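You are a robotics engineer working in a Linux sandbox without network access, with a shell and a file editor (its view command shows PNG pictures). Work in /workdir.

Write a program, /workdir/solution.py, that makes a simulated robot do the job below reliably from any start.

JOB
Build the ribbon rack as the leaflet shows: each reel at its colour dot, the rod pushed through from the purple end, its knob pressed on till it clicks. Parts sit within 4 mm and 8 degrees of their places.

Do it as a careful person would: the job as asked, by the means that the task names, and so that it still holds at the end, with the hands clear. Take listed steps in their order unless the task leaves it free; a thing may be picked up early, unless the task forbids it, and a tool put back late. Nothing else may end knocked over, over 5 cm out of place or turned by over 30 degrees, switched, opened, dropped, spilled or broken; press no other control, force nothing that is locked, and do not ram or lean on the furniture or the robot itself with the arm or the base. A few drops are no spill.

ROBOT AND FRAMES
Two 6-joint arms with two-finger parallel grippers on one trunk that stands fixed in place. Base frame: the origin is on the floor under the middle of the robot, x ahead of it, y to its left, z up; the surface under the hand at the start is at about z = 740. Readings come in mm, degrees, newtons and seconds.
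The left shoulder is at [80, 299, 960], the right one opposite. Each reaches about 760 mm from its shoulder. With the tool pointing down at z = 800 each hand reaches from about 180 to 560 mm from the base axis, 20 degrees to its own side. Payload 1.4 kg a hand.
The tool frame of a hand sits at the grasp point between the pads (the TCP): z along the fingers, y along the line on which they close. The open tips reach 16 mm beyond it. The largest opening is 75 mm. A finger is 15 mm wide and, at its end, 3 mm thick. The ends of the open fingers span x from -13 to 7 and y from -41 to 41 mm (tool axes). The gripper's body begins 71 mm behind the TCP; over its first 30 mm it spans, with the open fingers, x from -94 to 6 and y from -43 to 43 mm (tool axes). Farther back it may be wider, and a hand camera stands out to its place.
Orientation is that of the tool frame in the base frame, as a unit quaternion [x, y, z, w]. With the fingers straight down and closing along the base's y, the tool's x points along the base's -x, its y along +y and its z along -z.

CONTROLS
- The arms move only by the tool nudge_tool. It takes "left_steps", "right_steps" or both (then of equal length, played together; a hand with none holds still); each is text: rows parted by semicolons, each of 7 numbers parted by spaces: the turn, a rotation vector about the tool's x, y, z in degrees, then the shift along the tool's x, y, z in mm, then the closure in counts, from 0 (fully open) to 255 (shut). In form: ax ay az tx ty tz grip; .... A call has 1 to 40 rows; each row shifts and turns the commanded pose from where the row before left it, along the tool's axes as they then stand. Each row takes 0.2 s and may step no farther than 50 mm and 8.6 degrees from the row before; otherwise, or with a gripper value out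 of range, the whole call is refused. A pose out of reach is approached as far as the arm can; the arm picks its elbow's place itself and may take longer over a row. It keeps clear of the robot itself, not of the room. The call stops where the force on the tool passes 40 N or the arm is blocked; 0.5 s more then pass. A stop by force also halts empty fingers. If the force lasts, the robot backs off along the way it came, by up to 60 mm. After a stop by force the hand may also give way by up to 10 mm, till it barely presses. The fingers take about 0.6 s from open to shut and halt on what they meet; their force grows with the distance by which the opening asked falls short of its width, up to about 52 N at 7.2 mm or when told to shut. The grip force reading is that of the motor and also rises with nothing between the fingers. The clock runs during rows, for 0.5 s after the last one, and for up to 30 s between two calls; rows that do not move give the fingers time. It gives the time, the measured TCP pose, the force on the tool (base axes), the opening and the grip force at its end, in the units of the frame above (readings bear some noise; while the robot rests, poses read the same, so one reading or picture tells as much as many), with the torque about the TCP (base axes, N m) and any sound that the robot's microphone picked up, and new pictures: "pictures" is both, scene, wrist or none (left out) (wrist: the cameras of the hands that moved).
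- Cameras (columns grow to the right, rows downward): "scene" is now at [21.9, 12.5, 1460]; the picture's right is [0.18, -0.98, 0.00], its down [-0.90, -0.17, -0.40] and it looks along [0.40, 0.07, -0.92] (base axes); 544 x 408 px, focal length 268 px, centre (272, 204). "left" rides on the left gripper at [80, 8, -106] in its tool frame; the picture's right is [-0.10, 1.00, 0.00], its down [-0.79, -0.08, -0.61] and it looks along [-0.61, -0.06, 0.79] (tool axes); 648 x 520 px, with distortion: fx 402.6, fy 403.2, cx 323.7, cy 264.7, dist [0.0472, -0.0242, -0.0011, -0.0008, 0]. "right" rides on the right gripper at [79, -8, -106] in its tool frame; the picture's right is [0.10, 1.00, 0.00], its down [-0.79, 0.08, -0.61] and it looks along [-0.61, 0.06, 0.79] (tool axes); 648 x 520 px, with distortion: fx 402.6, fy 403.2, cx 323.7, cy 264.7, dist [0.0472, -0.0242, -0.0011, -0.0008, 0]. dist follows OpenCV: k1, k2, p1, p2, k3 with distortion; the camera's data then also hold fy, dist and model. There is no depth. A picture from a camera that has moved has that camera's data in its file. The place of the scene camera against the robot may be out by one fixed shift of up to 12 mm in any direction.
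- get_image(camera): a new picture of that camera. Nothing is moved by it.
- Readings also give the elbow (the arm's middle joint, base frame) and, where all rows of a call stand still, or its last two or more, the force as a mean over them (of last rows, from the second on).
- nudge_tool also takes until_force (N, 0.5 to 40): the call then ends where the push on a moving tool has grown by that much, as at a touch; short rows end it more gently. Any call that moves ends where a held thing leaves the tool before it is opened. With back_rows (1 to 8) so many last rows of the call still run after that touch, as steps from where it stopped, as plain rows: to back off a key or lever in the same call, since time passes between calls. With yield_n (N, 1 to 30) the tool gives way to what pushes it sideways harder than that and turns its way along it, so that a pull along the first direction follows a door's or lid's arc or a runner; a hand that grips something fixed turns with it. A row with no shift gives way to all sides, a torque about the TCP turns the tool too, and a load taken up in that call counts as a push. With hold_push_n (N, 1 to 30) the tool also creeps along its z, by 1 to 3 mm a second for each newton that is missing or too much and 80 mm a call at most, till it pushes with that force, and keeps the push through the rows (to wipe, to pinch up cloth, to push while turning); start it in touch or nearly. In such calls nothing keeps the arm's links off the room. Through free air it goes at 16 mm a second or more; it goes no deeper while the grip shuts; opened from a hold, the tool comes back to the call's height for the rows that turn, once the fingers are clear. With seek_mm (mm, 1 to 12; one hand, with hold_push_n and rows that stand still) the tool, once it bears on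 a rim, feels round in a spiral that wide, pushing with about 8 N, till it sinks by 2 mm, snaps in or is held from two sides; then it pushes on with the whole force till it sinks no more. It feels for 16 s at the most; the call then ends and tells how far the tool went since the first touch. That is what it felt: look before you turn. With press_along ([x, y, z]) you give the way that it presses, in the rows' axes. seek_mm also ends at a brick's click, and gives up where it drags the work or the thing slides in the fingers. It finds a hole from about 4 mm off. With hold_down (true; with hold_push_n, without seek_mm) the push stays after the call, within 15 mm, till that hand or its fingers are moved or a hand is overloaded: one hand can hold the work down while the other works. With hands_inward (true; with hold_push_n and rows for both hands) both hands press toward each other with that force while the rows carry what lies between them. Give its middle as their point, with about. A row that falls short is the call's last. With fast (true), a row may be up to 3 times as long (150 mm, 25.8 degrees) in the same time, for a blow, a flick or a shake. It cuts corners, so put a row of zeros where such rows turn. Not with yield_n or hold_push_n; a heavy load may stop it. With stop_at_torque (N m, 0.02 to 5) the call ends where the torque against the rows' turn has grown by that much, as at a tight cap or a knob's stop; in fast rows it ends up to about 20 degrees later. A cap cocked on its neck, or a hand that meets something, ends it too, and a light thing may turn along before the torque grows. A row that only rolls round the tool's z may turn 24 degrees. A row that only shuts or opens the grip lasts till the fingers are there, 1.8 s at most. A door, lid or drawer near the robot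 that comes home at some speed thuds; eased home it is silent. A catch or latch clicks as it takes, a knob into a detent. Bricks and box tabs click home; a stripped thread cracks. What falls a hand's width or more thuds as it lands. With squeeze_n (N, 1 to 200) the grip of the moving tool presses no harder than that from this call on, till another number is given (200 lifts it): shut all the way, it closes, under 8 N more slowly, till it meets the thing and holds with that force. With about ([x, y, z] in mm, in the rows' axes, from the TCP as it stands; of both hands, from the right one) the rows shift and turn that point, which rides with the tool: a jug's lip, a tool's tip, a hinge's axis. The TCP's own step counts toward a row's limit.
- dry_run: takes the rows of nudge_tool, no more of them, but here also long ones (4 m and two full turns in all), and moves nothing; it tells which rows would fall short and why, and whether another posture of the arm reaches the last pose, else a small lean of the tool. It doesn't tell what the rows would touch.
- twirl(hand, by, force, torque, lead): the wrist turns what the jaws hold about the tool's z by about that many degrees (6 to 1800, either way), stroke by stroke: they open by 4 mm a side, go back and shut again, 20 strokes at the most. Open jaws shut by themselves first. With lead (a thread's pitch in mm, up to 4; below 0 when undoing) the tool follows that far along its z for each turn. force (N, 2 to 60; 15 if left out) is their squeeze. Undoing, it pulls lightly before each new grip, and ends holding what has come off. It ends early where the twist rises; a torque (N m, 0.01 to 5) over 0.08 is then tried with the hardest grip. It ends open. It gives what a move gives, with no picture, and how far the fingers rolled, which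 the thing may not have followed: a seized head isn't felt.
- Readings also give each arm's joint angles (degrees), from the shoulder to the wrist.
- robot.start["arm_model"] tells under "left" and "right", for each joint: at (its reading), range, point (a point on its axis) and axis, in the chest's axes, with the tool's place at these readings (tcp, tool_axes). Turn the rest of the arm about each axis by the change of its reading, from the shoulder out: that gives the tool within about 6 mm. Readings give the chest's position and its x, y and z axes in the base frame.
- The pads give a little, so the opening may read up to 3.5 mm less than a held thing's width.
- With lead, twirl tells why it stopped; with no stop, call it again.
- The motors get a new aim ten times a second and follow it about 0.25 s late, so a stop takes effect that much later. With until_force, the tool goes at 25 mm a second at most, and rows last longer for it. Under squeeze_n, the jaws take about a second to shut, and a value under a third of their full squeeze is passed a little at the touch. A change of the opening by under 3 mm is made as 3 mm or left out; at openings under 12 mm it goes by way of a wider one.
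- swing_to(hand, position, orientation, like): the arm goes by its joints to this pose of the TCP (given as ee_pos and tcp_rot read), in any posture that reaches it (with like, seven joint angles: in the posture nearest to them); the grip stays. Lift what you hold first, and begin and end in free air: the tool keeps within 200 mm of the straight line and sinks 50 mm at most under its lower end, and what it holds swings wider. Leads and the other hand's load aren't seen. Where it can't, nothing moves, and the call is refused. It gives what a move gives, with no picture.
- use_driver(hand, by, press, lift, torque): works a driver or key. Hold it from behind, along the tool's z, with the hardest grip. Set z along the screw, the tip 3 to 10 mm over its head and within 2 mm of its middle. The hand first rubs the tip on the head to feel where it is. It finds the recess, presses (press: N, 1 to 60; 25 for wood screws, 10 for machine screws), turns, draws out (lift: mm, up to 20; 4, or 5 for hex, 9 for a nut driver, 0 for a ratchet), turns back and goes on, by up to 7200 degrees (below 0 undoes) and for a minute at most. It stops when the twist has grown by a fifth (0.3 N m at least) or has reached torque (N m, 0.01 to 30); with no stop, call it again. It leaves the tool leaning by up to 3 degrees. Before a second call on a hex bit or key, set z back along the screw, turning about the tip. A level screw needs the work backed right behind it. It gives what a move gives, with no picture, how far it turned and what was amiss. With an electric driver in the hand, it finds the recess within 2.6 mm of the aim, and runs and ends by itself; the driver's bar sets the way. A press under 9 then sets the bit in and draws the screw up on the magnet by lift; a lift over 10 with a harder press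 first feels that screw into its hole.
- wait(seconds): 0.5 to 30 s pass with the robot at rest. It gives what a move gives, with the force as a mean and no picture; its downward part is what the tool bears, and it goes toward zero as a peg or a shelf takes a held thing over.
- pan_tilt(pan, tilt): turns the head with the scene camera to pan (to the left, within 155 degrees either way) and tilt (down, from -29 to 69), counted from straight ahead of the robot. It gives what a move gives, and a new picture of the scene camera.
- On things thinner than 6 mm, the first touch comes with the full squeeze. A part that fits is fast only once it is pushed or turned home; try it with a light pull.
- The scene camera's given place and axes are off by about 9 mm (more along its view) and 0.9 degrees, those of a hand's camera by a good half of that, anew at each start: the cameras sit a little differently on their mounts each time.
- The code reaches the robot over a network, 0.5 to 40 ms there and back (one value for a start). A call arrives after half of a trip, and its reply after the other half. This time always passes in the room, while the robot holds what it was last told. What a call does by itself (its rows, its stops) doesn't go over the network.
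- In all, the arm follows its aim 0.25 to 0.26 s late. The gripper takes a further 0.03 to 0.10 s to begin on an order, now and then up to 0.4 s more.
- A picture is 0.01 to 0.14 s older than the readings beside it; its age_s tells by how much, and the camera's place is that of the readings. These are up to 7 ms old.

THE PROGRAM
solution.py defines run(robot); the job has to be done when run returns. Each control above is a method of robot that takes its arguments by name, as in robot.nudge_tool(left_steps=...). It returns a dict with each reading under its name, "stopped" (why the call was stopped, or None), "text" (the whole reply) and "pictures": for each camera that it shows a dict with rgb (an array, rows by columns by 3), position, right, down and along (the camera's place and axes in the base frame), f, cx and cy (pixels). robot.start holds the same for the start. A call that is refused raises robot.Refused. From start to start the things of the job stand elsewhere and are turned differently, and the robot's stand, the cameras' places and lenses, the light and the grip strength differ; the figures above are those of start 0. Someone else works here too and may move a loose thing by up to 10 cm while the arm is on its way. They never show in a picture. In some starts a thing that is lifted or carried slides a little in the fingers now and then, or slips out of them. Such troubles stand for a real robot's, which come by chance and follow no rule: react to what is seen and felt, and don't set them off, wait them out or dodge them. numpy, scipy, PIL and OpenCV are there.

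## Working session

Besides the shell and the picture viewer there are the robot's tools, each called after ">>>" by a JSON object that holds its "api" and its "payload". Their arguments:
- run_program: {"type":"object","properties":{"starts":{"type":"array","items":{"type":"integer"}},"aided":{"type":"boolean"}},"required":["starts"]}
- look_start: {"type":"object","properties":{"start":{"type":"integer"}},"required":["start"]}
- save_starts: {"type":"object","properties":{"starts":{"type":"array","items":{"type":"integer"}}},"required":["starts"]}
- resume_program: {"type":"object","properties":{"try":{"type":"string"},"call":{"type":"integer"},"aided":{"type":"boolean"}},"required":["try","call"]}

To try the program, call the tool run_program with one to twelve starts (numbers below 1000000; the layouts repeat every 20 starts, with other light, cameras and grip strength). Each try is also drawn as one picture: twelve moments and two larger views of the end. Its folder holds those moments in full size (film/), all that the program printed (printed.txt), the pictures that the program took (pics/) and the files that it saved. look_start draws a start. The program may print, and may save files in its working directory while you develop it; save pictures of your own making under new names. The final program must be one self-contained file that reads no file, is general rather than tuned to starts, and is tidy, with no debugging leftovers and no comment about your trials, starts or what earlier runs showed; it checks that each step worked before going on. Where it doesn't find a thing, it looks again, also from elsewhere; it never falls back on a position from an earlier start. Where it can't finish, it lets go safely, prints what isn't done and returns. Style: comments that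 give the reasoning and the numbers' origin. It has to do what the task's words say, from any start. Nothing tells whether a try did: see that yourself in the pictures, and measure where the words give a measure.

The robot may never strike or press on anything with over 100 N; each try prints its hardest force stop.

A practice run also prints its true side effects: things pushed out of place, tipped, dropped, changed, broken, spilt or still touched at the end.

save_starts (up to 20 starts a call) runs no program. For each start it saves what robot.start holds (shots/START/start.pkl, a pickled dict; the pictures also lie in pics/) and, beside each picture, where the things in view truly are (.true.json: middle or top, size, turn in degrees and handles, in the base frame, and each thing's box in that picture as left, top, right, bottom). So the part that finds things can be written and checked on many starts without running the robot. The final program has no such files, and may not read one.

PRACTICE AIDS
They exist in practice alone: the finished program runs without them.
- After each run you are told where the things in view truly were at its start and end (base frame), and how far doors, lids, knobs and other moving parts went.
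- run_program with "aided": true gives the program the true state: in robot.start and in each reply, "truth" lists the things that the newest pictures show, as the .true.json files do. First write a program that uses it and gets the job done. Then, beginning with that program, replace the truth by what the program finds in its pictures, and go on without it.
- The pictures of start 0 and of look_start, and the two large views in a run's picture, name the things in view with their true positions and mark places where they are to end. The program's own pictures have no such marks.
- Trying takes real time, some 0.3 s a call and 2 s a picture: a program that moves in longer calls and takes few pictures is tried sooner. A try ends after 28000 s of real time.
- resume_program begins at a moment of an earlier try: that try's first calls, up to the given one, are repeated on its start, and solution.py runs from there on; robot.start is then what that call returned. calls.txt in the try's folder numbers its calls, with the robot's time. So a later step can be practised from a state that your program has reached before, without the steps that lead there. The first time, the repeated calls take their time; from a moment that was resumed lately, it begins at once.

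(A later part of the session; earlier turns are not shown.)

```bash
cd /workdir; cat dev/src/4_arm.py dev/src/5_find.py
```

```text
# ---------------------------------------------------------------- arms

class Trouble(Exception):
    """A step could not be done."""


JOINTS = [0, 1, 3, 4, 5, 6]      # the third of the seven readings is no joint
SHOULDER, ELBOW = 1, 2
# Degrees by which a motor trails its aim before it moves: friction against the soft servo.
LAG = np.array([.28, .95, .5, .4, .45, .42])
# Half the backlash beyond the encoder, in the two joints that no weight holds to one side.
PLAY = np.array([.16, 0, 0, 0, .16, 0])
# A joint that moves at all sticks and slips, and ends about this many degrees off its aim.
SCATTER = np.array([.13, .25, .22, .2, .18, .15])
JOINT_SETS = np.array([[n >> j & 1 for j in range(6)] for n in range(1, 64)], bool)
# N m per degree between aim and motor, from the force readings in touch.
STIFFNESS = np.array([1.4, 1.4, 1.4, .175, .175, .175])


class Arm:
    """An arm that is told true poses. Its joint readings are out by fixed offsets and its frame
    by a fixed shift; Cell.calibrate finds both. It is steered in joint space, where friction
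    and backlash can be made up for."""

    def __init__(self, cell, side):
        self.cell, self.robot, self.side = cell, cell.robot, side
        self.sign = 1 if side == 'left' else -1
        start = cell.reading
        model = start['arm_model'][side]
        chest = frame(np.array(start['chest axes'], float).T, start['chest position'])
        self.zero = np.array(model['at'], float)[JOINTS]
        self.limits = np.array(model['range'], float)[JOINTS]
        self.points = apply(chest, np.array(model['point'])[JOINTS])
        self.axes = unit(np.array(model['axis'])[JOINTS] @ chest[:3, :3].T)
        self.tool = chest @ frame(Rotation.from_matrix(np.array(model['tool_axes']).T).as_matrix(),
                                  model['tcp'])
        self.offsets, self.moved = np.zeros(6), np.zeros(3)
        self.mount = np.eye(4)               # the camera in the tool frame
        self.aim = self.motors()             # what the motors were last told
        self.slack = np.zeros(6)             # where the links stand within their backlash
        self.band = np.c_[np.zeros(6), LAG]  # middle and half width of each joint's dead band
        self.doubt = np.array([np.diag([.4, lag / 4]) ** 2 for lag in LAG])
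        self.closure = 0
        self.part = self.grip = None         # what the hand holds, and its pose in the tool frame

    def read(self, name):
        return np.array(self.cell.reading[f'{self.side}_{name}'], float)

    def width(self):
        return float(self.read('gripper_width'))

    def chain(self, q):
        """Tool pose and Jacobian (per degree) at the joint angles q."""
        T, axes, points = np.eye(4), np.zeros((6, 3)), np.zeros((6, 3))
        for i in range(6):
            axes[i], points[i] = T[:3, :3] @ self.axes[i], apply(T, self.points[i])
            R = cv2.Rodrigues(self.axes[i] * np.radians(q[i] - self.zero[i]))[0]
            T = T @ frame(R, self.points[i] - R @ self.points[i])
        T = T @ self.tool
        return T, np.vstack([np.radians(np.cross(axes, T[:3, 3] - points)).T, axes.T])

    def unchain(self, T, q):
        """Joint angles near q for a tool pose, and by how much they miss it."""
        for _ in range(30):
            now, J = self.chain(q)
            miss = gap(T, now)
            if norm(miss) < .005:
                break
            step = np.linalg.solve(J.T @ J + 1e-3 * np.eye(6), J.T @ miss)
            q = q + step * min(1, 20 / abs(step).max())
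        return q, norm(miss)

    def read_pose(self):
        return frame(Rotation.from_quat(self.read('tcp_rot')).as_matrix(), self.read('ee_pos'))

    def motors(self):
        """The motors' angles. They are read to 0.1 degrees; the pose reading refines them."""
        q = self.read('joint angles')[JOINTS]
        T, J = self.chain(q)
        A = J / [[.1], [.1], [.1], [.06], [.06], [.06]]
        miss = gap(self.read_pose(), T) / [.1, .1, .1, .06, .06, .06]
        return q + np.linalg.solve(A.T @ A + np.eye(6) / .05 ** 2, A.T @ miss)

    def q(self):
        return self.motors() + self.slack

    def pose(self, q=None):
        return shift(self.moved) @ self.chain((self.q() if q is None else q) + self.offsets)[0]

    def solve(self, T, q):
        q, miss = self.unchain(shift(-self.moved) @ T, q + self.offsets)
        return q - self.offsets, miss

    def room(self, T):
        """Degrees left to the nearest joint stop at T; below 0 if T is out of reach.
        A nearly straight elbow counts as a stop, as the arm can't steer there."""
        ahead = T[:3, 3] - self.points[0]
        heading = np.degrees(np.arctan2(ahead[1], ahead[0])) * self.axes[0, 2]
        q, miss = self.solve(T, np.array([heading, 45, 75, 55, 90, 0]))
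        q[5] = (q[5] + 180) % 360 - 180
        if miss > .1:
            return -90
        return min((q - self.limits[:, 0]).min(), (self.limits[:, 1] - q).min(), q[ELBOW] - 22)

    def rows(self, aims):
        """The rows of nudge_tool that lead through these joint aims."""
        out, last = [], self.chain(self.aim)[0]
        for aim in aims:
            T = self.chain(aim)[0]
            step = six(inv(last) @ T)
            out.append(' '.join(f'{v:.4f}' for v in (*step[3:], *step[:3])) + f' {self.closure}')
            last = T
        return '; '.join(out)

    def backlash(self):
        """The wrist's play closes when the hand leans aside, as its weight then takes it up."""
        return PLAY * [1, 1, 1, 1, abs(self.read('joint angles')[5] - 90) < 12, 1]

    def played(self, before, aims, whole, pressing):
        """Brings aim, backlash and dead bands up to date after a call."""
        now, link, (middle, half) = self.motors(), before + self.slack, self.band.T
        path = [before]
        for aim in aims * whole:
            path.append(np.clip(path[-1], aim - middle - half, aim - middle + half))
        play = self.backlash()
        for motors in path + np.outer(np.linspace(0, 1, len(path) + 1)[1:], now - path[-1]):
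            link = np.clip(link, motors - play, motors + play)
        self.slack = link - now
        # Rows are relative, so after a stop it isn't known where the aim has got to.
        self.aim = aims[-1] if whole else now + middle
        self.doubt[:, 0, 0] += (.03 ** 2 + .002 * abs(now - before).max()) if whole else 1
        if whole and not pressing:
            # A joint that was dragged to the end shows one edge of its band, to about 0.2 degrees.
            for j, trail in enumerate(self.aim - middle - path[-1]):
                seen = self.aim[j] - middle[j] - now[j]
                way = np.sign(trail if abs(trail) > .99 * half[j] else seen * (abs(seen) > 1.5 * half[j]))
                if way:
                    H = np.array([1, way])
                    gain = self.doubt[j] @ H / (H @ self.doubt[j] @ H + .2 ** 2)
                    self.band[j] += gain * (seen - way * half[j])
                    self.doubt[j] -= np.outer(gain, H @ self.doubt[j])

    def send(self, aims, pressing=False):
        self.cell.play({self: aims}, pressing)

    def lead(self, targets):
        """Aims for the joint angles given. A joint that is to move is aimed ahead by its lag and
        backlash; one that is to stay is aimed at the middle of its band, where friction holds it."""
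        (middle, half), link, motors = self.band.T, self.q(), self.motors()
        aim, aims = motors + middle, []
        for target in targets:
            way = np.sign(target - link) * (abs(target - link) > .06)
            aim = np.where(way != 0, target + middle + way * (half + self.backlash()), aim)
            link = np.where(way != 0, target, link)
            aims.append(aim)
        return aims

    def jacobian(self, point):
        T, J = self.chain(self.q() + self.offsets)
        return np.vstack([J[:3] + np.radians(np.cross(J[3:].T, T[:3, :3] @ point)).T, J[3:]])

    def steer(self, T, point, way, within=(.5, 2., .9), rows=1, pressing=False):
        """One small step of the tool's point towards where T has it, by the set of joints that
        is likely to end nearest. within is what may be left: across way, along it, and in degrees.
        True if the point is there already."""
        across, along, degrees = within
        W = np.eye(6) / degrees
        W[:3, :3] = (np.eye(3) - np.outer(way, way)) / across + np.outer(way, way) / along
        A, miss = W @ self.jacobian(point), W @ gap(T @ shift(point), self.pose() @ shift(point))
        if max(norm(miss[:3]), norm(miss[3:])) < 1.2:
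            return True
        steps = [np.linalg.solve((A * on).T @ (A * on) + .05 * np.eye(6), (A * on).T @ miss)
                 for on in JOINT_SETS]
        step = min(steps, key=lambda d: norm(A @ d - miss) ** 2 + np.sum((A * SCATTER * (d != 0)) ** 2))
        self.turn_joints(step, max(rows, int(abs(step).max() / 2) + 1), pressing)
        return False

    def turn_joints(self, step, rows, pressing=False):
        q = self.q()
        aims = self.lead([q + step * (i + 1) / rows for i in range(rows)])
        self.send(aims + aims[-1:], pressing)

    def settle(self, T, point=(0, 0, 0), way=Z, within=(.5, 2., .9), tries=5):
        return any(self.steer(T, np.array(point), way, within) for _ in range(tries))

    def relax(self):
        """Stops pressing, without moving."""
        rest = self.lead([self.q()])[0]
        rows = int(abs(rest - self.aim).max() / 1.5) + 1
        self.send([self.aim + (rest - self.aim) * (i + 1) / rows for i in range(rows)], True)

    def plan(self, poses, step):
        """Joint angles along straight lines through the poses, at most step mm apart."""
        q = self.q()
        last, targets = self.pose(q), []
        for T in poses:
            way = gap(T, last)
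            n = int(np.ceil(max(norm(way[:3]) / step, norm(way[3:]) / min(5.5, step / 2), 1)))
            for i in range(n):
                q, miss = self.solve(between(last, T, (i + 1) / n), q)
                if miss > .1 or (q < self.limits[:, 0]).any() or (q > self.limits[:, 1]).any():
                    raise Trouble(f'the {self.side} arm does not reach there')
                targets.append(q)
            last = T
        return targets

    def move(self, *poses, step=30., pressing=False):
        aims = self.lead(self.plan(poses, step))
        self.send(aims + aims[-1:], pressing)

    def set_opening(self, opening):
        self.closure = int(round(255 * (1 - opening / 75)))
        self.send([self.aim] * 2, True)

    def holds(self):
        """The pads give, so the opening reads up to 3.5 mm under the width held."""
        return self.part is not None and self.closure == 255 and -3.6 < self.width() - self.part.kind.width < 2

    def hulls(self):
        return [apply(self.pose(), hull) for hull in hand_hulls(self.width())]

    def load(self):
        """The hulls of what the hand holds, in the tool frame."""
        return [apply(self.grip, hull) for hull in self.part.kind.hulls] if self.part else []

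    def lowest(self, T):
        return apply(T, np.vstack(hand_hulls(self.width()) + self.load()))[:, 2].min()

    def look(self):
        """A picture of this hand's camera, with its true pose and both hands masked."""
        view = View(self.cell.note(self.robot.get_image(camera=self.side))['pictures'][self.side])
        view.pose = self.pose() @ self.mount
        view.free = 1 - view.paint(self.hulls())
        return view.without(self.cell.other(self).hulls())

    def find_mount(self, picture):
        """The camera's true place on the hand, from the outline of the open fingers."""
        view, shape = View(picture), finger_shape(self.width())
        guess = best_shift(view, self.read_pose(), shape, (13, .8), (13, .8), (15, 1.5))
        fit = Fit([(view, shape)], guess, (5, 5, 5, .3, .3, .3), (5, 3, 2))
        self.mount = inv(fit.pose) @ view.pose
        return fit.share

    def viewpoint(self, target, aspect, distance, below=23.):
        """The tool pose of the given aspect whose camera has the target at that distance,
        below degrees from the fingers' direction. Under 30 degrees it is clear of the fingers."""
        ray = np.array([-np.sin(np.radians(below)), 0, np.cos(np.radians(below))])
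        return shift(target - apply(aspect, self.mount[:3, 3] + distance * ray)) @ aspect


# ---------------------------------------------------------------- finding things

def dot_blobs(view):
    rgb = cv2.GaussianBlur(view.rgb, (0, 0), .8)
    a, b = redness(rgb), yellowness(rgb)
    masks = {'red': (a > .6) & (b < .3) & (rgb[..., 0] > 70), 'green': (a < -.25) & (b > .15),
             'blue': (b < -.3) & (a < 0), 'purple': (b < -.3) & (a > .15)}
    for colour, mask in masks.items():
        n, _, stats, middles = cv2.connectedComponentsWithStats(mask.astype(np.uint8))
        for i in range(1, n):
            if stats[i, cv2.CC_STAT_AREA] > 20:
                yield colour, middles[i], stats[i, cv2.CC_STAT_AREA]


def base_from_dots(view):
    dots = []
    for colour, uv, area in dot_blobs(view):
        p, du, dv = view.at_height(uv + np.array([[0, 0], [1, 0], [0, 1]]), BOARD_Z + BASE_HEIGHT)
        if 50 < area * abs(np.cross(du - p, dv - p)[2]) < 300:     # a dot covers 150 mm2
            dots.append((DOT_Y[colour], uv, p))
    row = []
    for y1, _, p1 in dots:
        for y2, _, p2 in dots:
            if y2 < y1 and abs(norm(p1 - p2) / (y1 - y2) - 1) < .25:
                way = (p1 - p2) / (y1 - y2)
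                on = [d for d in dots if norm(p2 + way * (d[0] - y2) - d[2]) < 6]
                if len(on) > len(row):
                    row, T = on, frame(np.array([np.cross(unit(way), Z), unit(way), Z]).T, p2 - way * y2)
    if not row:
        return None
    T = T @ shift(-DOT_X * X)
    P, uv = [[DOT_X, d[0], 0] for d in row], [d[1] for d in row]
    x = least_squares(lambda x: np.r_[(view.project(T @ twist(x), P) - uv).ravel(),
                                      x / [15, 15, 15, 2, 2, 5]], np.zeros(6), loss='soft_l1').x
    return T @ twist(x)
```

```bash
cd /workdir; cat dev/src/6_cell.py dev/src/7_job.py
```

```text
# ---------------------------------------------------------------- the work cell

class Part:
    def __init__(self, kind, pose):
        self.kind, self.pose = kind, pose

    def hulls(self):
        return [apply(self.pose, hull) for hull in self.kind.hulls]


class Cell:
    """Both arms, and what is known of the things before them."""

    def __init__(self, robot):
        self.robot, self.reading = robot, dict(robot.start)
        self.arms = self.left, self.right = Arm(self, 'left'), Arm(self, 'right')
        self.base = None     # the rack's base, where it was last seen
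        self.built = []      # parts on the rack, with their poses in the base's frame
        self.loose = []      # parts that were seen lying about

    def note(self, reply):
        self.reading.update(reply)
        return reply

    def other(self, arm):
        return self.left if arm is self.right else self.right

    def play(self, aims, pressing=False):
        """Plays the joint aims of one or both arms."""
        for i in range(0, max(map(len, aims.values())), 40):
            some = {arm: path[i:i + 40] for arm, path in aims.items()}
            before = {arm: arm.motors() for arm in some}
            steps = {f'{arm.side}_steps': arm.rows(path) for arm, path in some.items()}
            reply = self.note(self.robot.nudge_tool(**steps, pictures='none'))
            whole = not reply['stopped'] and 'out of reach' not in reply['text']
            for arm, path in some.items():
                arm.played(before[arm], path, whole, pressing)
            if not whole:
                raise Trouble(reply['stopped'] or 'a move fell short')

    # -- getting about

    def clear_height(self):
        """16 mm over all that stands on the board: the arms may sag by 10 mm on their way."""
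        reels = any(part.kind.round for part in self.built)
        return BOARD_Z + 16 + (BASE_HEIGHT + 54 if reels else 58)

    def raised(self, arm, T):
        return shift(0, 0, max(0, self.clear_height() - arm.lowest(T))) @ T

    def travel(self, arm, T):
        """Up, across and down to T."""
        start = arm.pose()
        up, over = self.raised(arm, start), self.raised(arm, T)
        if up[2, 3] > start[2, 3] + 3:
            arm.move(up, step=15)
        arm.move(*[self.raised(arm, between(up, over, s)) for s in (.25, .5, .75, 1)])
        if over[2, 3] > T[2, 3] + 3:
            arm.move(T, step=12)

    def park(self, arm):
        """Beside its own shoulder, where the other arm has the whole board to itself."""
        T = shift(270, 400 * arm.sign, 940) @ hand_down()
        if norm(gap(T, arm.pose())) > 30:
            self.travel(arm, T)

    def least_pitch(self, arm, poses, most, room=5):
        """The least forward pitch at which the arm reaches all of poses(pitch), or None."""
        for pitch in range(0, most + 1, 5):
            if all(arm.room(T) > room for T in poses(pitch)):
                return pitch
        return None

    def view_from(self, arm, target, yaw, lean, distance, below=23.):
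        """Looks at the target from the side given by yaw; None if the arm can't get there."""
        def pose(pitch):
            return self.raised(arm, arm.viewpoint(target, hand_down(yaw, lean, pitch), distance, below))
        pitch = self.least_pitch(arm, lambda pitch: [pose(pitch)], 30, 8)
        if pitch is None:
            return None
        self.travel(arm, pose(pitch))
        return arm.look()

    # -- the base as the common reference

    def calibrate(self, arm):
        sights = []
        for yaw, lean, y, distance in ((10, 15, 0, 330), (-15, 25, 30, 250), (45, 5, -30, 300),
                                       (85, 20, 0, 280), (30, 30, 20, 240), (0, 5, -40, 230)):
            view = self.view_from(arm, apply(self.base, [0, arm.sign * -y, 0]), -arm.sign * yaw, lean, distance)
            guess = base_from_dots(view) if view else None
            if guess is None:
                continue
            fit = Fit([(view, base_shape)], guess, (20, 20, 20, 5, 5, 5), (20, 12, 6, 3, 2))
            if fit.share < .6 or fit.count < 150:
                continue
            sights.append((arm.q(), self.base @ inv(fit.pose) @ arm.pose()))

            def misses(x):
                out = [gap(shift(x[6:]) @ arm.chain(q + x[:6])[0], T) / [.8, .8, .8, .2, .2, .2]
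                       for q, T in sights]
                return np.r_[np.ravel(out), x[:6] / 2.5, x[6:] / 15]
            x = least_squares(misses, np.zeros(9)).x
            arm.offsets, arm.moved = x[:6], x[6:]
        return len(sights), abs(misses(x)[:-9]).max()

    def base_in(self, view):
        """The base's pose as this view has it, or None. Seen from beyond an end, the rack hides
        most of its base, and the end plate there helps out."""
        view = view.without([apply(arm.pose(), hull) for arm in self.arms for hull in arm.load()])
        hidden = [hull for part in self.built for hull in part.hulls()]
        near = [(view, placed(END_PLATE.seen, part.pose)) for part in self.built
                if part.kind is END_PLATE and view.eye(self.base)[1] / part.pose[1, 3] > 1.8]

        def fit(prior):
            T = prior
            for reaches in (10, 5), (3, 2):
                last = Fit([(view.without(hidden, T), base_shape)] + near, T, (5, 5, 3, .6, .6, 1.5), reaches, prior)
                T = last.pose
            return last

        best = fit(self.base)
        if best.share < .75:
            guess = base_from_dots(view)
            if guess is not None:
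                best = max(best, fit(guess), key=lambda f: f.count)
        log('   base', six(inv(self.base) @ best.pose), best.count, round(best.share, 2), best.error)
        return best.pose if best.share > .55 and best.count > 30 else None

    def see_base(self, arm):
        """Takes the base from this hand's camera, so that what is left of the arm's error drops out."""
        view = arm.look()
        base = self.base_in(view)
        if base is None:
            raise Trouble('the base is not where it was')
        self.base = base
        return view


# ---------------------------------------------------------------- the job

PLATE_PITCH = 35     # beyond this the camera would meet the row of plates in front
LEAN = 35            # for rod and knob: the fingers' sloping edge then stands clear of the end plates
ROD_HOME = -4.2      # the rod's middle along the rack when its head is at the end plate
STUB_TIP = 104


def slot_pose(slot):
    return shift(AXIS_X, SLOT_Y[slot], 0)


class Job(Cell):

    # -- taking hold

    def refine(self, arm, part):
        """Looks at a part from near by and corrects its place."""
        view, shape = arm.look(), part.kind.seen
        guess = best_shift(view, part.pose, shape, (8, .8), (8, .8), (0, 1))
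        fit = Fit([(view, shape)], guess, (5, 5, 1, .5, .01 if part.kind.round else .5, 3), (6, 3, 2), part.pose)
        log('  refine', part.kind.name, six(inv(part.pose) @ fit.pose), fit.count, round(fit.share, 2), fit.error)
        if fit.share < .5 or fit.count < 20:
            raise Trouble(f'the {part.kind.name} is not where it was')
        part.pose = fit.pose

    def take(self, arm, part, grasp, spare, aside):
        """Grasp is the tool's pose in the part's frame; the fingers open by spare on either side."""
        kind = part.kind
        arm.set_opening(kind.width + 2 * spare)
        self.travel(arm, part.pose @ shift(aside) @ grasp)
        self.refine(arm, part)
        T = part.pose @ grasp
        arm.move(shift(0, 0, 24) @ T, step=15)
        arm.settle(shift(0, 0, 24) @ T, within=(1.5, 3, 1.5), tries=2)
        arm.move(T, step=8)
        arm.settle(T, within=(1, 1, 1), tries=4)
        arm.set_opening(0)
        # Shut, the fingers have the part midway between them and square to them.
        G = inv(arm.pose()) @ part.pose
        off = six(grasp @ G)
        log('  took', kind.name, arm.width(), off)
        slide = np.cross(grasp[:3, 1], np.cross(off[:3], grasp[:3, 1]))
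        arm.part, arm.grip = part, inv(grasp) @ shift(slide) @ turn(grasp[:3, 1] * (off[3:] @ grasp[:3, 1]))
        if not arm.holds():
            raise Trouble(f'the fingers did not get the {kind.name}')
        arm.move(shift(0, 0, 20) @ arm.pose(), step=5)

    def check_grip(self, arm, views, pivot):
        """Finds the part in the fingers. It can only have slid along them or turned between them."""
        kind, T = arm.part.kind, arm.pose() @ arm.grip
        sights = [(view, kind.shape) for view in views]
        closing = abs(arm.grip[1, :3]).argmax()
        free = [axis for axis in range(3) if axis != closing]
        spin = 0 if kind.round and closing == 1 else 1
        E = np.eye(3)
        poses = np.array([T @ shift(pivot + a * E[free[0]] + b * E[free[1]]) @ turn(c * E[closing]) @ shift(-pivot)
                          for a, b, c in grid((7, 1), (7, 1), (9 * spin, 3) if kind is not ROD else (4, .25))])
        spread = np.full(6, .2)
        spread[free], spread[3 + closing] = 5, 5 if spin else .01
        at = shift(pivot)
        fit = Fit([(view, placed(shape, inv(at))) for view, shape in sights], best_of(sights, T, poses) @ at,
                  spread, (4, 3, 2), T @ at)
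        log('  grip', kind.name, six(inv(T @ at) @ fit.pose), fit.count, round(fit.share, 2), fit.error)
        if fit.share < .4:
            raise Trouble(f'the {kind.name} is not to be made out in the fingers')
        arm.grip = inv(arm.pose()) @ fit.pose @ inv(at)

    def let_go(self, arm, spare):
        arm.relax()
        kind, arm.part = arm.part.kind, None
        arm.set_opening(kind.width + 2 * spare)

    def on_rack(self, arm, goal):
        """The held part's pose against its goal on the rack."""
        return six(inv(self.base @ goal) @ arm.pose() @ arm.grip)

    # -- plates and reels

    def lower_in(self, arm, goal, entry, tip, tries):
        """Lowers the held part to its goal on the rack; entry mm above it, it may catch on a rim.
        Friction holds a tip where it lands, and the wrist is too soft to drag it along. So the
        part is tapped down by the shoulder alone, which leaves the other joints where they were
        set, and is lifted and aimed anew until it sinks in."""
        point = apply(arm.grip, tip)

        def tool(*p):
            return self.base @ shift(p) @ goal @ inv(arm.grip)

        self.travel(arm, tool(0, 0, entry + 12))
        for dx, dy in tries:
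            self.see_base(arm)
            sink = arm.jacobian(point)[:3, SHOULDER]
            way = sink / sink[2]
            arm.settle(shift(3.5 * way) @ tool(dx, dy, entry), point, unit(way))
            before = self.on_rack(arm, goal)
            arm.turn_joints(np.eye(6)[SHOULDER] * (entry - 9 - before[2]) / sink[2], 3, True)
            height = self.on_rack(arm, goal)[2] - entry
            log('  tap', before - [0, 0, entry, 0, 0, 0], '->', self.on_rack(arm, goal)[:2], round(height, 1), arm.read('wrist_force'))
            if height < -2.5:
                for extra in (6, 14):
                    x, y = self.on_rack(arm, goal)[:2]
                    arm.move(tool(x / 2, y / 2, -extra), step=4, pressing=True)
                    self.see_base(arm)
                    log('  home', self.on_rack(arm, goal), arm.read('wrist_force'))
                    if self.on_rack(arm, goal)[2] < 3:
                        return
                arm.move(shift(0, 0, entry + 4 - self.on_rack(arm, goal)[2]) @ arm.pose(), step=4)
            else:
                arm.turn_joints(np.eye(6)[SHOULDER] * 3.5 / sink[2], 2)
        raise Trouble(f'the {arm.part.kind.name} does not go in')

    def plate_pitch(self, arm, source, slot):
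        def poses(pitch):
            grasp = shift(0, 0, 32) @ hand_down(pitch=pitch)
            return [shift(0, 0, up) @ T @ grasp for T in (source, self.base @ slot_pose(slot)) for up in (0, 72)]
        return self.least_pitch(arm, poses, PLATE_PITCH)

    def carry_plate(self, arm, part, slot, pitch):
        other = self.other(arm)
        self.park(other)
        self.take(arm, part, shift(0, 0, 32) @ hand_down(pitch=pitch), 12, (0, 25, 45))
        self.built = [p for p in self.built if p is not part]
        # Edge-on, the hand's own camera can't tell how far forward the plate sits; the other one can.
        spot = self.base @ shift(-30, 128 * arm.sign, 72)
        self.travel(arm, spot @ inv(arm.grip))
        side = self.view_from(other, spot[:3, 3], -85 * other.sign, 22, 380, 33)
        own = self.see_base(arm)
        side.pose = self.base @ inv(self.base_in(side)) @ side.pose
        self.check_grip(arm, [own, side], AXIS_Z * Z)
        self.park(other)
        self.lower_in(arm, slot_pose(slot), TAB, -TAB * Z,
                      [(0, 0), (0, 0), (1, 0), (-1, 0), (0, .7), (0, -.7), (2, 0), (-2, 0), (0, 0), (0, 0)])
        self.let_go(arm, 6)
        part.pose = slot_pose(slot)
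        self.built.append(part)
        arm.move(shift(0, 0, 30) @ arm.pose(), step=10)

    def fit_plate(self, kind, slot):
        part = self.find(kind)
        pitch = self.plate_pitch(self.right, part.pose, slot)
        log('PLATE', slot, pitch)
        if pitch is not None:
            return self.carry_plate(self.right, part, slot, pitch)
        stage = 5 if kind is END_PLATE else 4
        self.carry_plate(self.right, part, stage, self.plate_pitch(self.right, part.pose, stage))
        self.built.remove(part)
        part.pose = self.base @ part.pose
        self.carry_plate(self.left, part, slot, self.plate_pitch(self.left, part.pose, slot))

    def fit_reel(self, colour):
        arm, part = self.left, self.find(REELS[colour])
        grasp, goal = shift(0, 0, 29) @ hand_down(), shift(AXIS_X, DOT_Y[colour], 27)

        def pitched(T):
            return T @ turn(-Y * self.least_pitch(
                arm, lambda pitch: [shift(0, 0, up) @ T @ turn(-pitch * Y) @ grasp for up in (0, 85)], 45))

        log('REEL', colour)
        self.park(self.right)
        part.pose = pitched(part.pose)
        self.take(arm, part, grasp, 8, (0, -20, 45))
        goal = inv(self.base) @ pitched(self.base @ goal)
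        self.travel(arm, self.raised(arm, self.base @ goal @ grasp))
        self.check_grip(arm, [self.see_base(arm)], np.zeros(3))
        self.lower_in(arm, goal, 40.5, np.zeros(3), [(0, 0), (0, 0), (0, 1), (0, -1), (0, 0)])
        self.let_go(arm, 3)
        part.pose = goal
        self.built.append(part)
        arm.move(shift(0, 0, 25) @ arm.pose(), step=8)

    # -- rod and knob

    def take_round(self, arm, part, y, aside):
        """Takes rod or knob across its axis, with the camera behind it and the fingers clear of the board."""
        aspect = hand_down(-90 * arm.sign, LEAN)
        pitch = self.least_pitch(arm, lambda pitch: [shift(0, 0, up) @ part.pose @ turn(-pitch * Y) @ shift(0, y, 8) @ aspect
                                                     for up in (0, 60)], 45, 2)
        part.pose = part.pose @ turn(-pitch * Y)
        lowest = apply(part.pose @ shift(0, y, 0) @ aspect, np.vstack(hand_hulls(part.kind.width + 8)))[:, 2].min()
        up = np.clip((BOARD_Z + 3 - lowest) / np.cos(np.radians(pitch)), 6, 11)
        log('  pitch', pitch, 'up', up)
        self.take(arm, part, shift(0, y, up) @ aspect, 5, aside)

    def axis_goal(self, arm, y, travel):
        """The pose on the rack's axis at y, rolled so that the arm reaches it and travel mm before."""
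        def goal(pitch):
            return shift(AXIS_X, y, AXIS_Z) @ turn(-pitch * Y)
        return goal(self.least_pitch(arm, lambda pitch: [
            self.base @ shift(0, arm.sign * back, 0) @ goal(pitch) @ inv(arm.grip) for back in (0, travel)], 45, 10))

    def thread_rod(self):
        arm, other, part = self.right, self.left, self.find(ROD)
        log('ROD')
        self.park(other)
        self.take_round(arm, part, -98.5, (0, -10, 35))
        goal = self.axis_goal(arm, ROD_HOME, 215)
        entry = SLOT_Y[5] - 6 - STUB_TIP - ROD_HOME

        def tool(y, x=0, z=0):
            return self.base @ shift(x, y, z) @ goal @ inv(arm.grip)

        def depth():
            return self.on_rack(arm, goal)[1]

        self.travel(arm, tool(entry - 30))
        self.check_grip(arm, [arm.look()], -93 * Y)
        point = apply(arm.grip, STUB_TIP * Y)
        watched = self.base_in(self.view_from(other, apply(self.base, [0, -20, 20]), -75, 15, 400, 33))

        def follow():
            nonlocal watched
            now = self.base_in(other.look())
            moved, watched = now @ inv(watched), now
            log('  rod', self.on_rack(arm, goal), 'base moved', six(inv(self.base) @ moved @ self.base), arm.read('wrist_force'))
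            self.base = moved @ self.base

        for dx, dz in [(0, 0), (0, 0), (0, 1.5), (0, -1.5), (1.5, 0), (-1.5, 0)]:
            for _ in range(2):
                self.see_base(arm)
                arm.settle(tool(entry - 5, dx, dz), point, self.base[:3, 1], (.6, 2, .7))
            log('  aimed', six(inv(self.base @ shift(0, entry, 0) @ goal @ shift(0, STUB_TIP, 0)) @ arm.pose() @ arm.grip @ shift(0, STUB_TIP, 0)))
            arm.steer(tool(entry + 7, dx, dz), point, self.base[:3, 1], (.6, 2, 1.5), 3, True)
            follow()
            if depth() > entry + 3.5:
                break
            arm.move(tool(entry - 8), step=5)
        else:
            raise Trouble('the rod does not go in')
        for _ in range(14):
            arm.move(tool(min(depth() + 30, 1)), step=6, pressing=True)
            follow()
            if depth() > -2:
                break
        else:
            raise Trouble('the rod does not go through')
        arm.relax()
        self.rod_goal = goal

    def press_knob(self):
        arm, back, part = self.left, self.right, self.find(KNOB)
        log('KNOB')
        self.take_round(arm, part, 4.5, (0, 10, 35))
        home = ROD_HOME + 92 + 11
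        goal = self.axis_goal(arm, home, 45)
        rod_y = self.on_rack(back, self.rod_goal)[1]
        rod_at = back.pose()[:3, 3]

        def tool(y, x=0, z=0):
            return self.base @ shift(x, y, z) @ goal @ inv(arm.grip)

        def left_to_go():
            return self.on_rack(arm, goal)[1] - rod_y - (back.pose()[:3, 3] - rod_at) @ self.base[:3, 1]

        self.travel(arm, tool(40))
        self.check_grip(arm, [arm.look()], np.zeros(3))
        point = apply(arm.grip, -11 * Y)
        for dx, dz in [(0, 0), (0, 0), (0, 1.5), (0, -1.5), (1.5, 0), (-1.5, 0)]:
            for _ in range(2):
                self.see_base(arm)
                arm.settle(tool(rod_y + 12 + 4, dx, dz), point, self.base[:3, 1], (.5, 2, .9))
            log('  aimed', self.on_rack(arm, goal), left_to_go())
            arm.steer(tool(rod_y + 2, dx, dz), point, self.base[:3, 1], (.5, 2, 1.5), 3, True)
            log('  touched', self.on_rack(arm, goal), left_to_go(), arm.read('wrist_force'), back.read('wrist_force'))
            if left_to_go() < 10:
                break
            arm.move(tool(rod_y + 12 + 6), step=5)
        way = self.base[:3, 1]
        rest = {a: a.q() for a in self.arms}
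        extra = {a: np.zeros(6) for a in self.arms}
        for force in range(2, 34, 2):
            aims = {}
            for a in self.arms:
                J = a.jacobian(np.zeros(3))
                miss = rest[a] - a.q()
                if a is arm:
                    along = np.linalg.solve(J, np.r_[way, 0, 0, 0])
                    miss -= along * (left_to_go_0 - left_to_go() if force > 2 else 0)
                extra[a] += .5 * miss
                lead = np.degrees(J[:3].T @ way) / 1000 * -a.sign * force / STIFFNESS
                aim = rest[a] + a.band[:, 0] + lead + extra[a]
                aims[a] = [a.aim + (aim - a.aim) * s for s in (1 / 3, 2 / 3, 1, 1)]
            if force == 2:
                left_to_go_0 = left_to_go()
            self.play(aims, True)
            log('  press', force, round(left_to_go(), 1), [(a.read('wrist_force'), gap(a.pose(), a.pose(rest[a]))) for a in self.arms])
            if 'click' in self.reading['text']:
                break
        arm.look(); back.look()
        n = int(max(abs(a.aim - a.q()).max() for a in self.arms) / 1.5) + 1
        self.play({a: [a.aim + (a.q() + a.band[:, 0] - a.aim) * (i + 1) / n for i in range(n)] for a in self.arms}, True)
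        log('  eased', left_to_go())
        for a in self.arms:
            self.let_go(a, 6)
            a.move(shift(0, 10 * a.sign, 30) @ a.pose(), step=8)

    def build(self):
        for slot in (0, 5, 1, 2, 3, 4):
            self.fit_plate(END_PLATE if slot in (0, 5) else DIVIDER, slot)
        for colour in DOT_Y:
            self.fit_reel(colour)
        self.thread_rod()
        self.press_knob()
        for arm in self.arms:
            self.park(arm)
```

```bash
cd /workdir; cat dev/exp4.py dev/wrap.py dev/mk.sh dev/lg.sh dev/v.py dev/dbg.py; ls runs/013_start0 runs/013_start0/film | head -60
```

```text
def run(robot):
    job=Job(robot); L,R=job.arms
    b=[t['centre'] for t in robot.start['truth'] if t['name']=='rack base'][0]; job.base=shift(b[0],b[1],765.5)
    for arm in job.arms: log('mount',arm.find_mount(robot.start['pictures'][arm.side]),six(arm.mount))
    for arm in job.arms:
        job.park(job.other(arm)); log('cal',job.calibrate(arm),arm.offsets,arm.moved)
    for arm,ts in ((R,((-30,-250),(110,-60))),(L,((-20,230),(110,120)))):
        job.park(job.other(arm))
        for x,y in ts: job.view_from(arm,np.array([b[0]+x,b[1]+y,760]),0,0,300,18)
    lay={END_PLATE:[(-81,-255,764),(19,-305,764)],DIVIDER:[(-81,-205,764),(-81,-305,764),(19,-205,764),(19,-255,764)],ROD:[(134,-28,766)],KNOB:[(134,158,759)],
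         REELS['purple']:[(-71,180,776)],REELS['red']:[(-71,230,776)],REELS['green']:[(-71,280,776)],REELS['yellow']:[(34,230,776)],REELS['blue']:[(34,280,776)]}
    job.find=lambda k: Part(k,shift(np.array(lay[k].pop(0))+[b[0],b[1],0]))
    job.build()
    job.view_from(L,job.base[:3,3],0,25,260)

# ======================================================== dev logging (not part of the program)
import pickle as _pk, time as _tm, traceback as _tb
np.set_printoptions(suppress=True, linewidth=220, precision=2)
_LOG = open('log.txt', 'w'); _VIEWS = []; _N = [0]
def log(*a): print(f'[{_N[0]}]', *a, file=_LOG, flush=True)
class _Robot:
    def __init__(s, r): s._r = r; s.start = r.start; s.Refused = r.Refused; s.truth = r.start.get('truth')
    def __getattr__(s, k):
        f = getattr(s._r, k)
        def g(**kw):
            _N[0] += 1
            r = f(**kw)
            if r.get('truth'): s.truth = r['truth']
            extra = [l for l in r.get('text', '').split('\n') if l and not l.startswith(('time', 'left_', 'right_', 'chest', 'head pan', 'left joints allow', 'right joints allow', 'taken'))]
            if k != 'get_image' and (extra or r.get('stopped')): log('  >>', k, r.get('stopped'), '|'.join(extra)[:400])
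            return r
        return g
_V0 = View.__init__
def _vinit(s, pic):
    _V0(s, pic); s.n = _N[0]; s.pic = {k: v for k, v in pic.items() if k != 'rgb'}; s.marks = []; _VIEWS.append(s)
View.__init__ = _vinit
_F0 = Fit.__init__
def _finit(s, sights, T, *a, **k):
    _F0(s, sights, T, *a, **k)
    for v, shape in sights:
        P, e, n, w = find_edges(v, s.pose, shape, 2)
        if len(P):
            uv = v.project(s.pose, P); v.marks.append((uv, (abs(np.sum((uv - e) * n, 1)) < 1) & (w > .15), s.pose, v.pose.copy()))
Fit.__init__ = _finit
_JL = []
_P0 = Cell.play
def _play(s, aims, pressing=False, **o):
    pre = {a: (a.motors(), a.aim.copy()) for a in aims}; r = False
    try: _P0(s, aims, pressing, **o); r = True
    finally:
      for a in aims: _JL.append(dict(n=_N[0], side=a.side, q0=pre[a][0], a0=pre[a][1], aims=np.array(aims[a]), q=a.motors(), ok=r, o=o, pressing=pressing, W=np.r_[a.read('wrist_force'), a.read('ft_torque')], J=a.chain(a.q())[1], T=a.pose(), t=s.reading['time']))
Cell.play = _play
_run = run
def run(robot):
    try: _run(_Robot(robot))
    except Exception: log(_tb.format_exc()); print(_tb.format_exc()[-600:])
    finally:
        _pk.dump([dict(n=v.n, pic=v.pic, rgb=cv2.imencode('.png', v.rgb.astype(np.uint8))[1], pose=v.pose, free=cv2.imencode('.png', v.free)[1], marks=v.marks) for v in _VIEWS], open('views.pkl', 'wb'))
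        _pk.dump(_JL, open('joints.pkl', 'wb'))
#!/bin/bash
# mk.sh [extra files]: dev build -> solution.py ; dev/lib.py is the bare build
cd /workdir; cat dev/src/*.py > dev/lib.py; cat dev/lib.py "$@" dev/wrap.py > solution.py; python -m py_compile solution.py
#!/bin/bash
# lg.sh run-glob pattern : compact log
for d in /workdir/runs/$1*; do echo "== $(basename $d)"; grep -E "${2:-.}" $d/log.txt | cut -c1-${3:-220} | sed 's/  */ /g; s/\[ /[/g; s/ \]/]/g; s/np.float64//g'; done
#!/usr/bin/env python3
"""v.py run cols scale n[:x0,y0,x1,y1] ...   montage of logged views with fitted outlines -> pics/a.png"""
import sys,pickle,cv2,numpy as np
sys.path.insert(0,'/workdir/dev')
from bundle import mont
V=pickle.load(open(f'/workdir/runs/{sys.argv[1]}/views.pkl','rb'))
if len(sys.argv)<3: print([v['n'] for v in V]); sys.exit()
cols,sc=int(sys.argv[2]),float(sys.argv[3]); ims=[]
for a in sys.argv[4:]:
    n,*c=a.split(':'); raw=n.endswith('r'); n=n.rstrip('r'); v=min(V[::-1],key=lambda v:abs(v['n']-int(n))) if n[0]!='i' else V[int(n[1:])]
    im=cv2.imdecode(v['rgb'],1)[...,::-1]; fr=cv2.imdecode(v['free'],0)
    im=cv2.resize((255*(im/255.)**.8).astype(np.uint8),None,fx=sc,fy=sc,interpolation=cv2.INTER_CUBIC if sc>1 else cv2.INTER_AREA)
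    if not raw:
        cv2.drawContours(im,[(c_*sc).astype(np.int32) for c_ in cv2.findContours(1-fr,cv2.RETR_LIST,cv2.CHAIN_APPROX_SIMPLE)[0]],-1,(255,200,0),1)
        for uv,good,*_ in v['marks'][-8:]:
            for p,g in zip(uv,good): cv2.circle(im,tuple(np.round(((p+.5)*sc-.5)*16).astype(int)),16,(0,255,0) if g else (255,0,255),-1,cv2.LINE_AA,4)
    if 'dist' in v['pic']: im=im[::-1,::-1]
    if c: x0,y0,x1,y1=[int(int(x)*sc) for x in c[0].split(',')]; im=im[y0:y1,x0:x1]
    im=np.ascontiguousarray(im); cv2.putText(im,str(v['n']),(3,18),0,.6,(0,255,255),2); ims.append(im)
mont(ims,cols,'/workdir/pics/a.png')
import pickle,sys
sys.path.insert(0,'/workdir/dev')
from lib import *
from bundle import mont
np.set_printoptions(suppress=True,precision=2,linewidth=200)
def load(run):
    out={}
    for v in pickle.load(open(f'/workdir/runs/{run}/views.pkl','rb')):
        w=View(dict(v['pic'],rgb=cv2.imdecode(v['rgb'],1))); w.pose=v['pose']; w.free=cv2.imdecode(v['free'],0); w.marks=v['marks']; w.n=v['n']; w.hand='dist' in v['pic']; out[v['n']]=w
    return out
def draw(v,items,sc=3,half=(60,90),centre=None,gamma=.8,label=None):
    """items: (T,shape) or (T,points); crop around the first item"""
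    im=cv2.resize((255*(v.rgb/255.)**gamma).astype(np.uint8),None,fx=sc,fy=sc,interpolation=cv2.INTER_CUBIC if sc>1 else cv2.INTER_AREA)
    for T,sh in items:
        if callable(sh):
            P,e,n,w=find_edges(v,T,sh,2); uv=v.project(T,P); good=(abs(np.sum((uv-e)*n,1))<1)&(w>.15)
        else: uv=v.project(T,sh); good=np.ones(len(uv),bool)
        if centre is None and len(uv): centre=(uv.min(0)+uv.max(0))/2
        for p,g in zip(uv,good): cv2.circle(im,tuple(np.round(((p+.5)*sc-.5)*16).astype(int)),18,(0,255,0) if g else (255,0,255),-1,cv2.LINE_AA,4)
    if half: im=cv2.getRectSubPix(im,(int(2*half[0]*sc),int(2*half[1]*sc)),tuple(float(round(c*sc)) for c in centre))
    im=np.ascontiguousarray(im[::-1,::-1,::-1]); cv2.putText(im,str(label or v.n),(3,18),0,.6,(0,255,255),2); return im
def show(ims,cols): mont(ims,cols,'/workdir/pics/a.png')
runs/013_start0:
calls.txt
film
film.png
joints.pkl
log.txt
pics
printed.txt
solution.py
views.pkl

runs/013_start0/film:
00_0s.png
01_24s.png
02_49s.png
03_75s.png
04_101s.png
05_133s.png
06_168s.png
07_210s.png
08_261s.png
09_324s.png
10_403s.png
11_494s.png
```

View /workdir/start0/pics/000_scene.png

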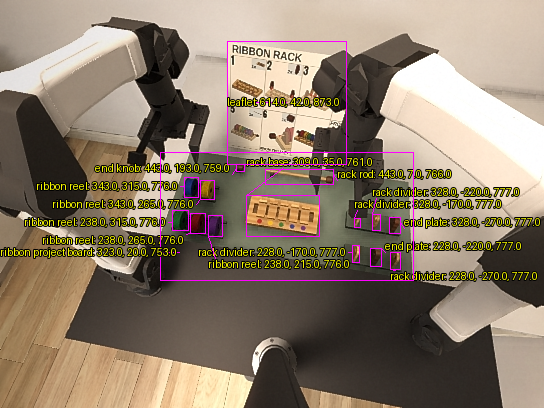

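```bash
cd /workdir; python dev/v.py 013_start0; dev/lg.sh 013_start0 . 200 | tail -12; python dev/v.py 013_start0 2 1.2 382 382r
```

```text
[0, 0, 3, 5, 7, 9, 11, 13, 16, 18, 20, 22, 24, 26, 28, 30, 33, 35, 39, 50, 51, 55, 63, 71, 78, 86, 87, 91, 96, 103, 113, 114, 118, 126, 133, 143, 144, 148, 153, 161, 168, 180, 181, 186, 194, 201, 209, 210, 214, 219, 223, 230, 238, 242, 247, 253, 262, 266, 274, 280, 287, 291, 295, 301, 308, 312, 317, 323, 331, 334, 340, 346, 354, 362, 370, 382]
 File "solution.py", line 1208, in run
 job.build()
 ~~~~~~~~~^^
 File "solution.py", line 1190, in build
 self.thread_rod()
 ~~~~~~~~~~~~~~~^^
 File "solution.py", line 1095, in thread_rod
 self.check_grip(arm, [arm.look()], -93 * Y)
 ~~~~~~~~~~~~~~~^^^^^^^^^^^^^^^^^^^^^^^^^^^^
 File "solution.py", line 954, in check_grip
 raise Trouble(f'the {kind.name} is not to be made out in the fingers')
<run_path>.Trouble: the rod is not to be made out in the fingers
```

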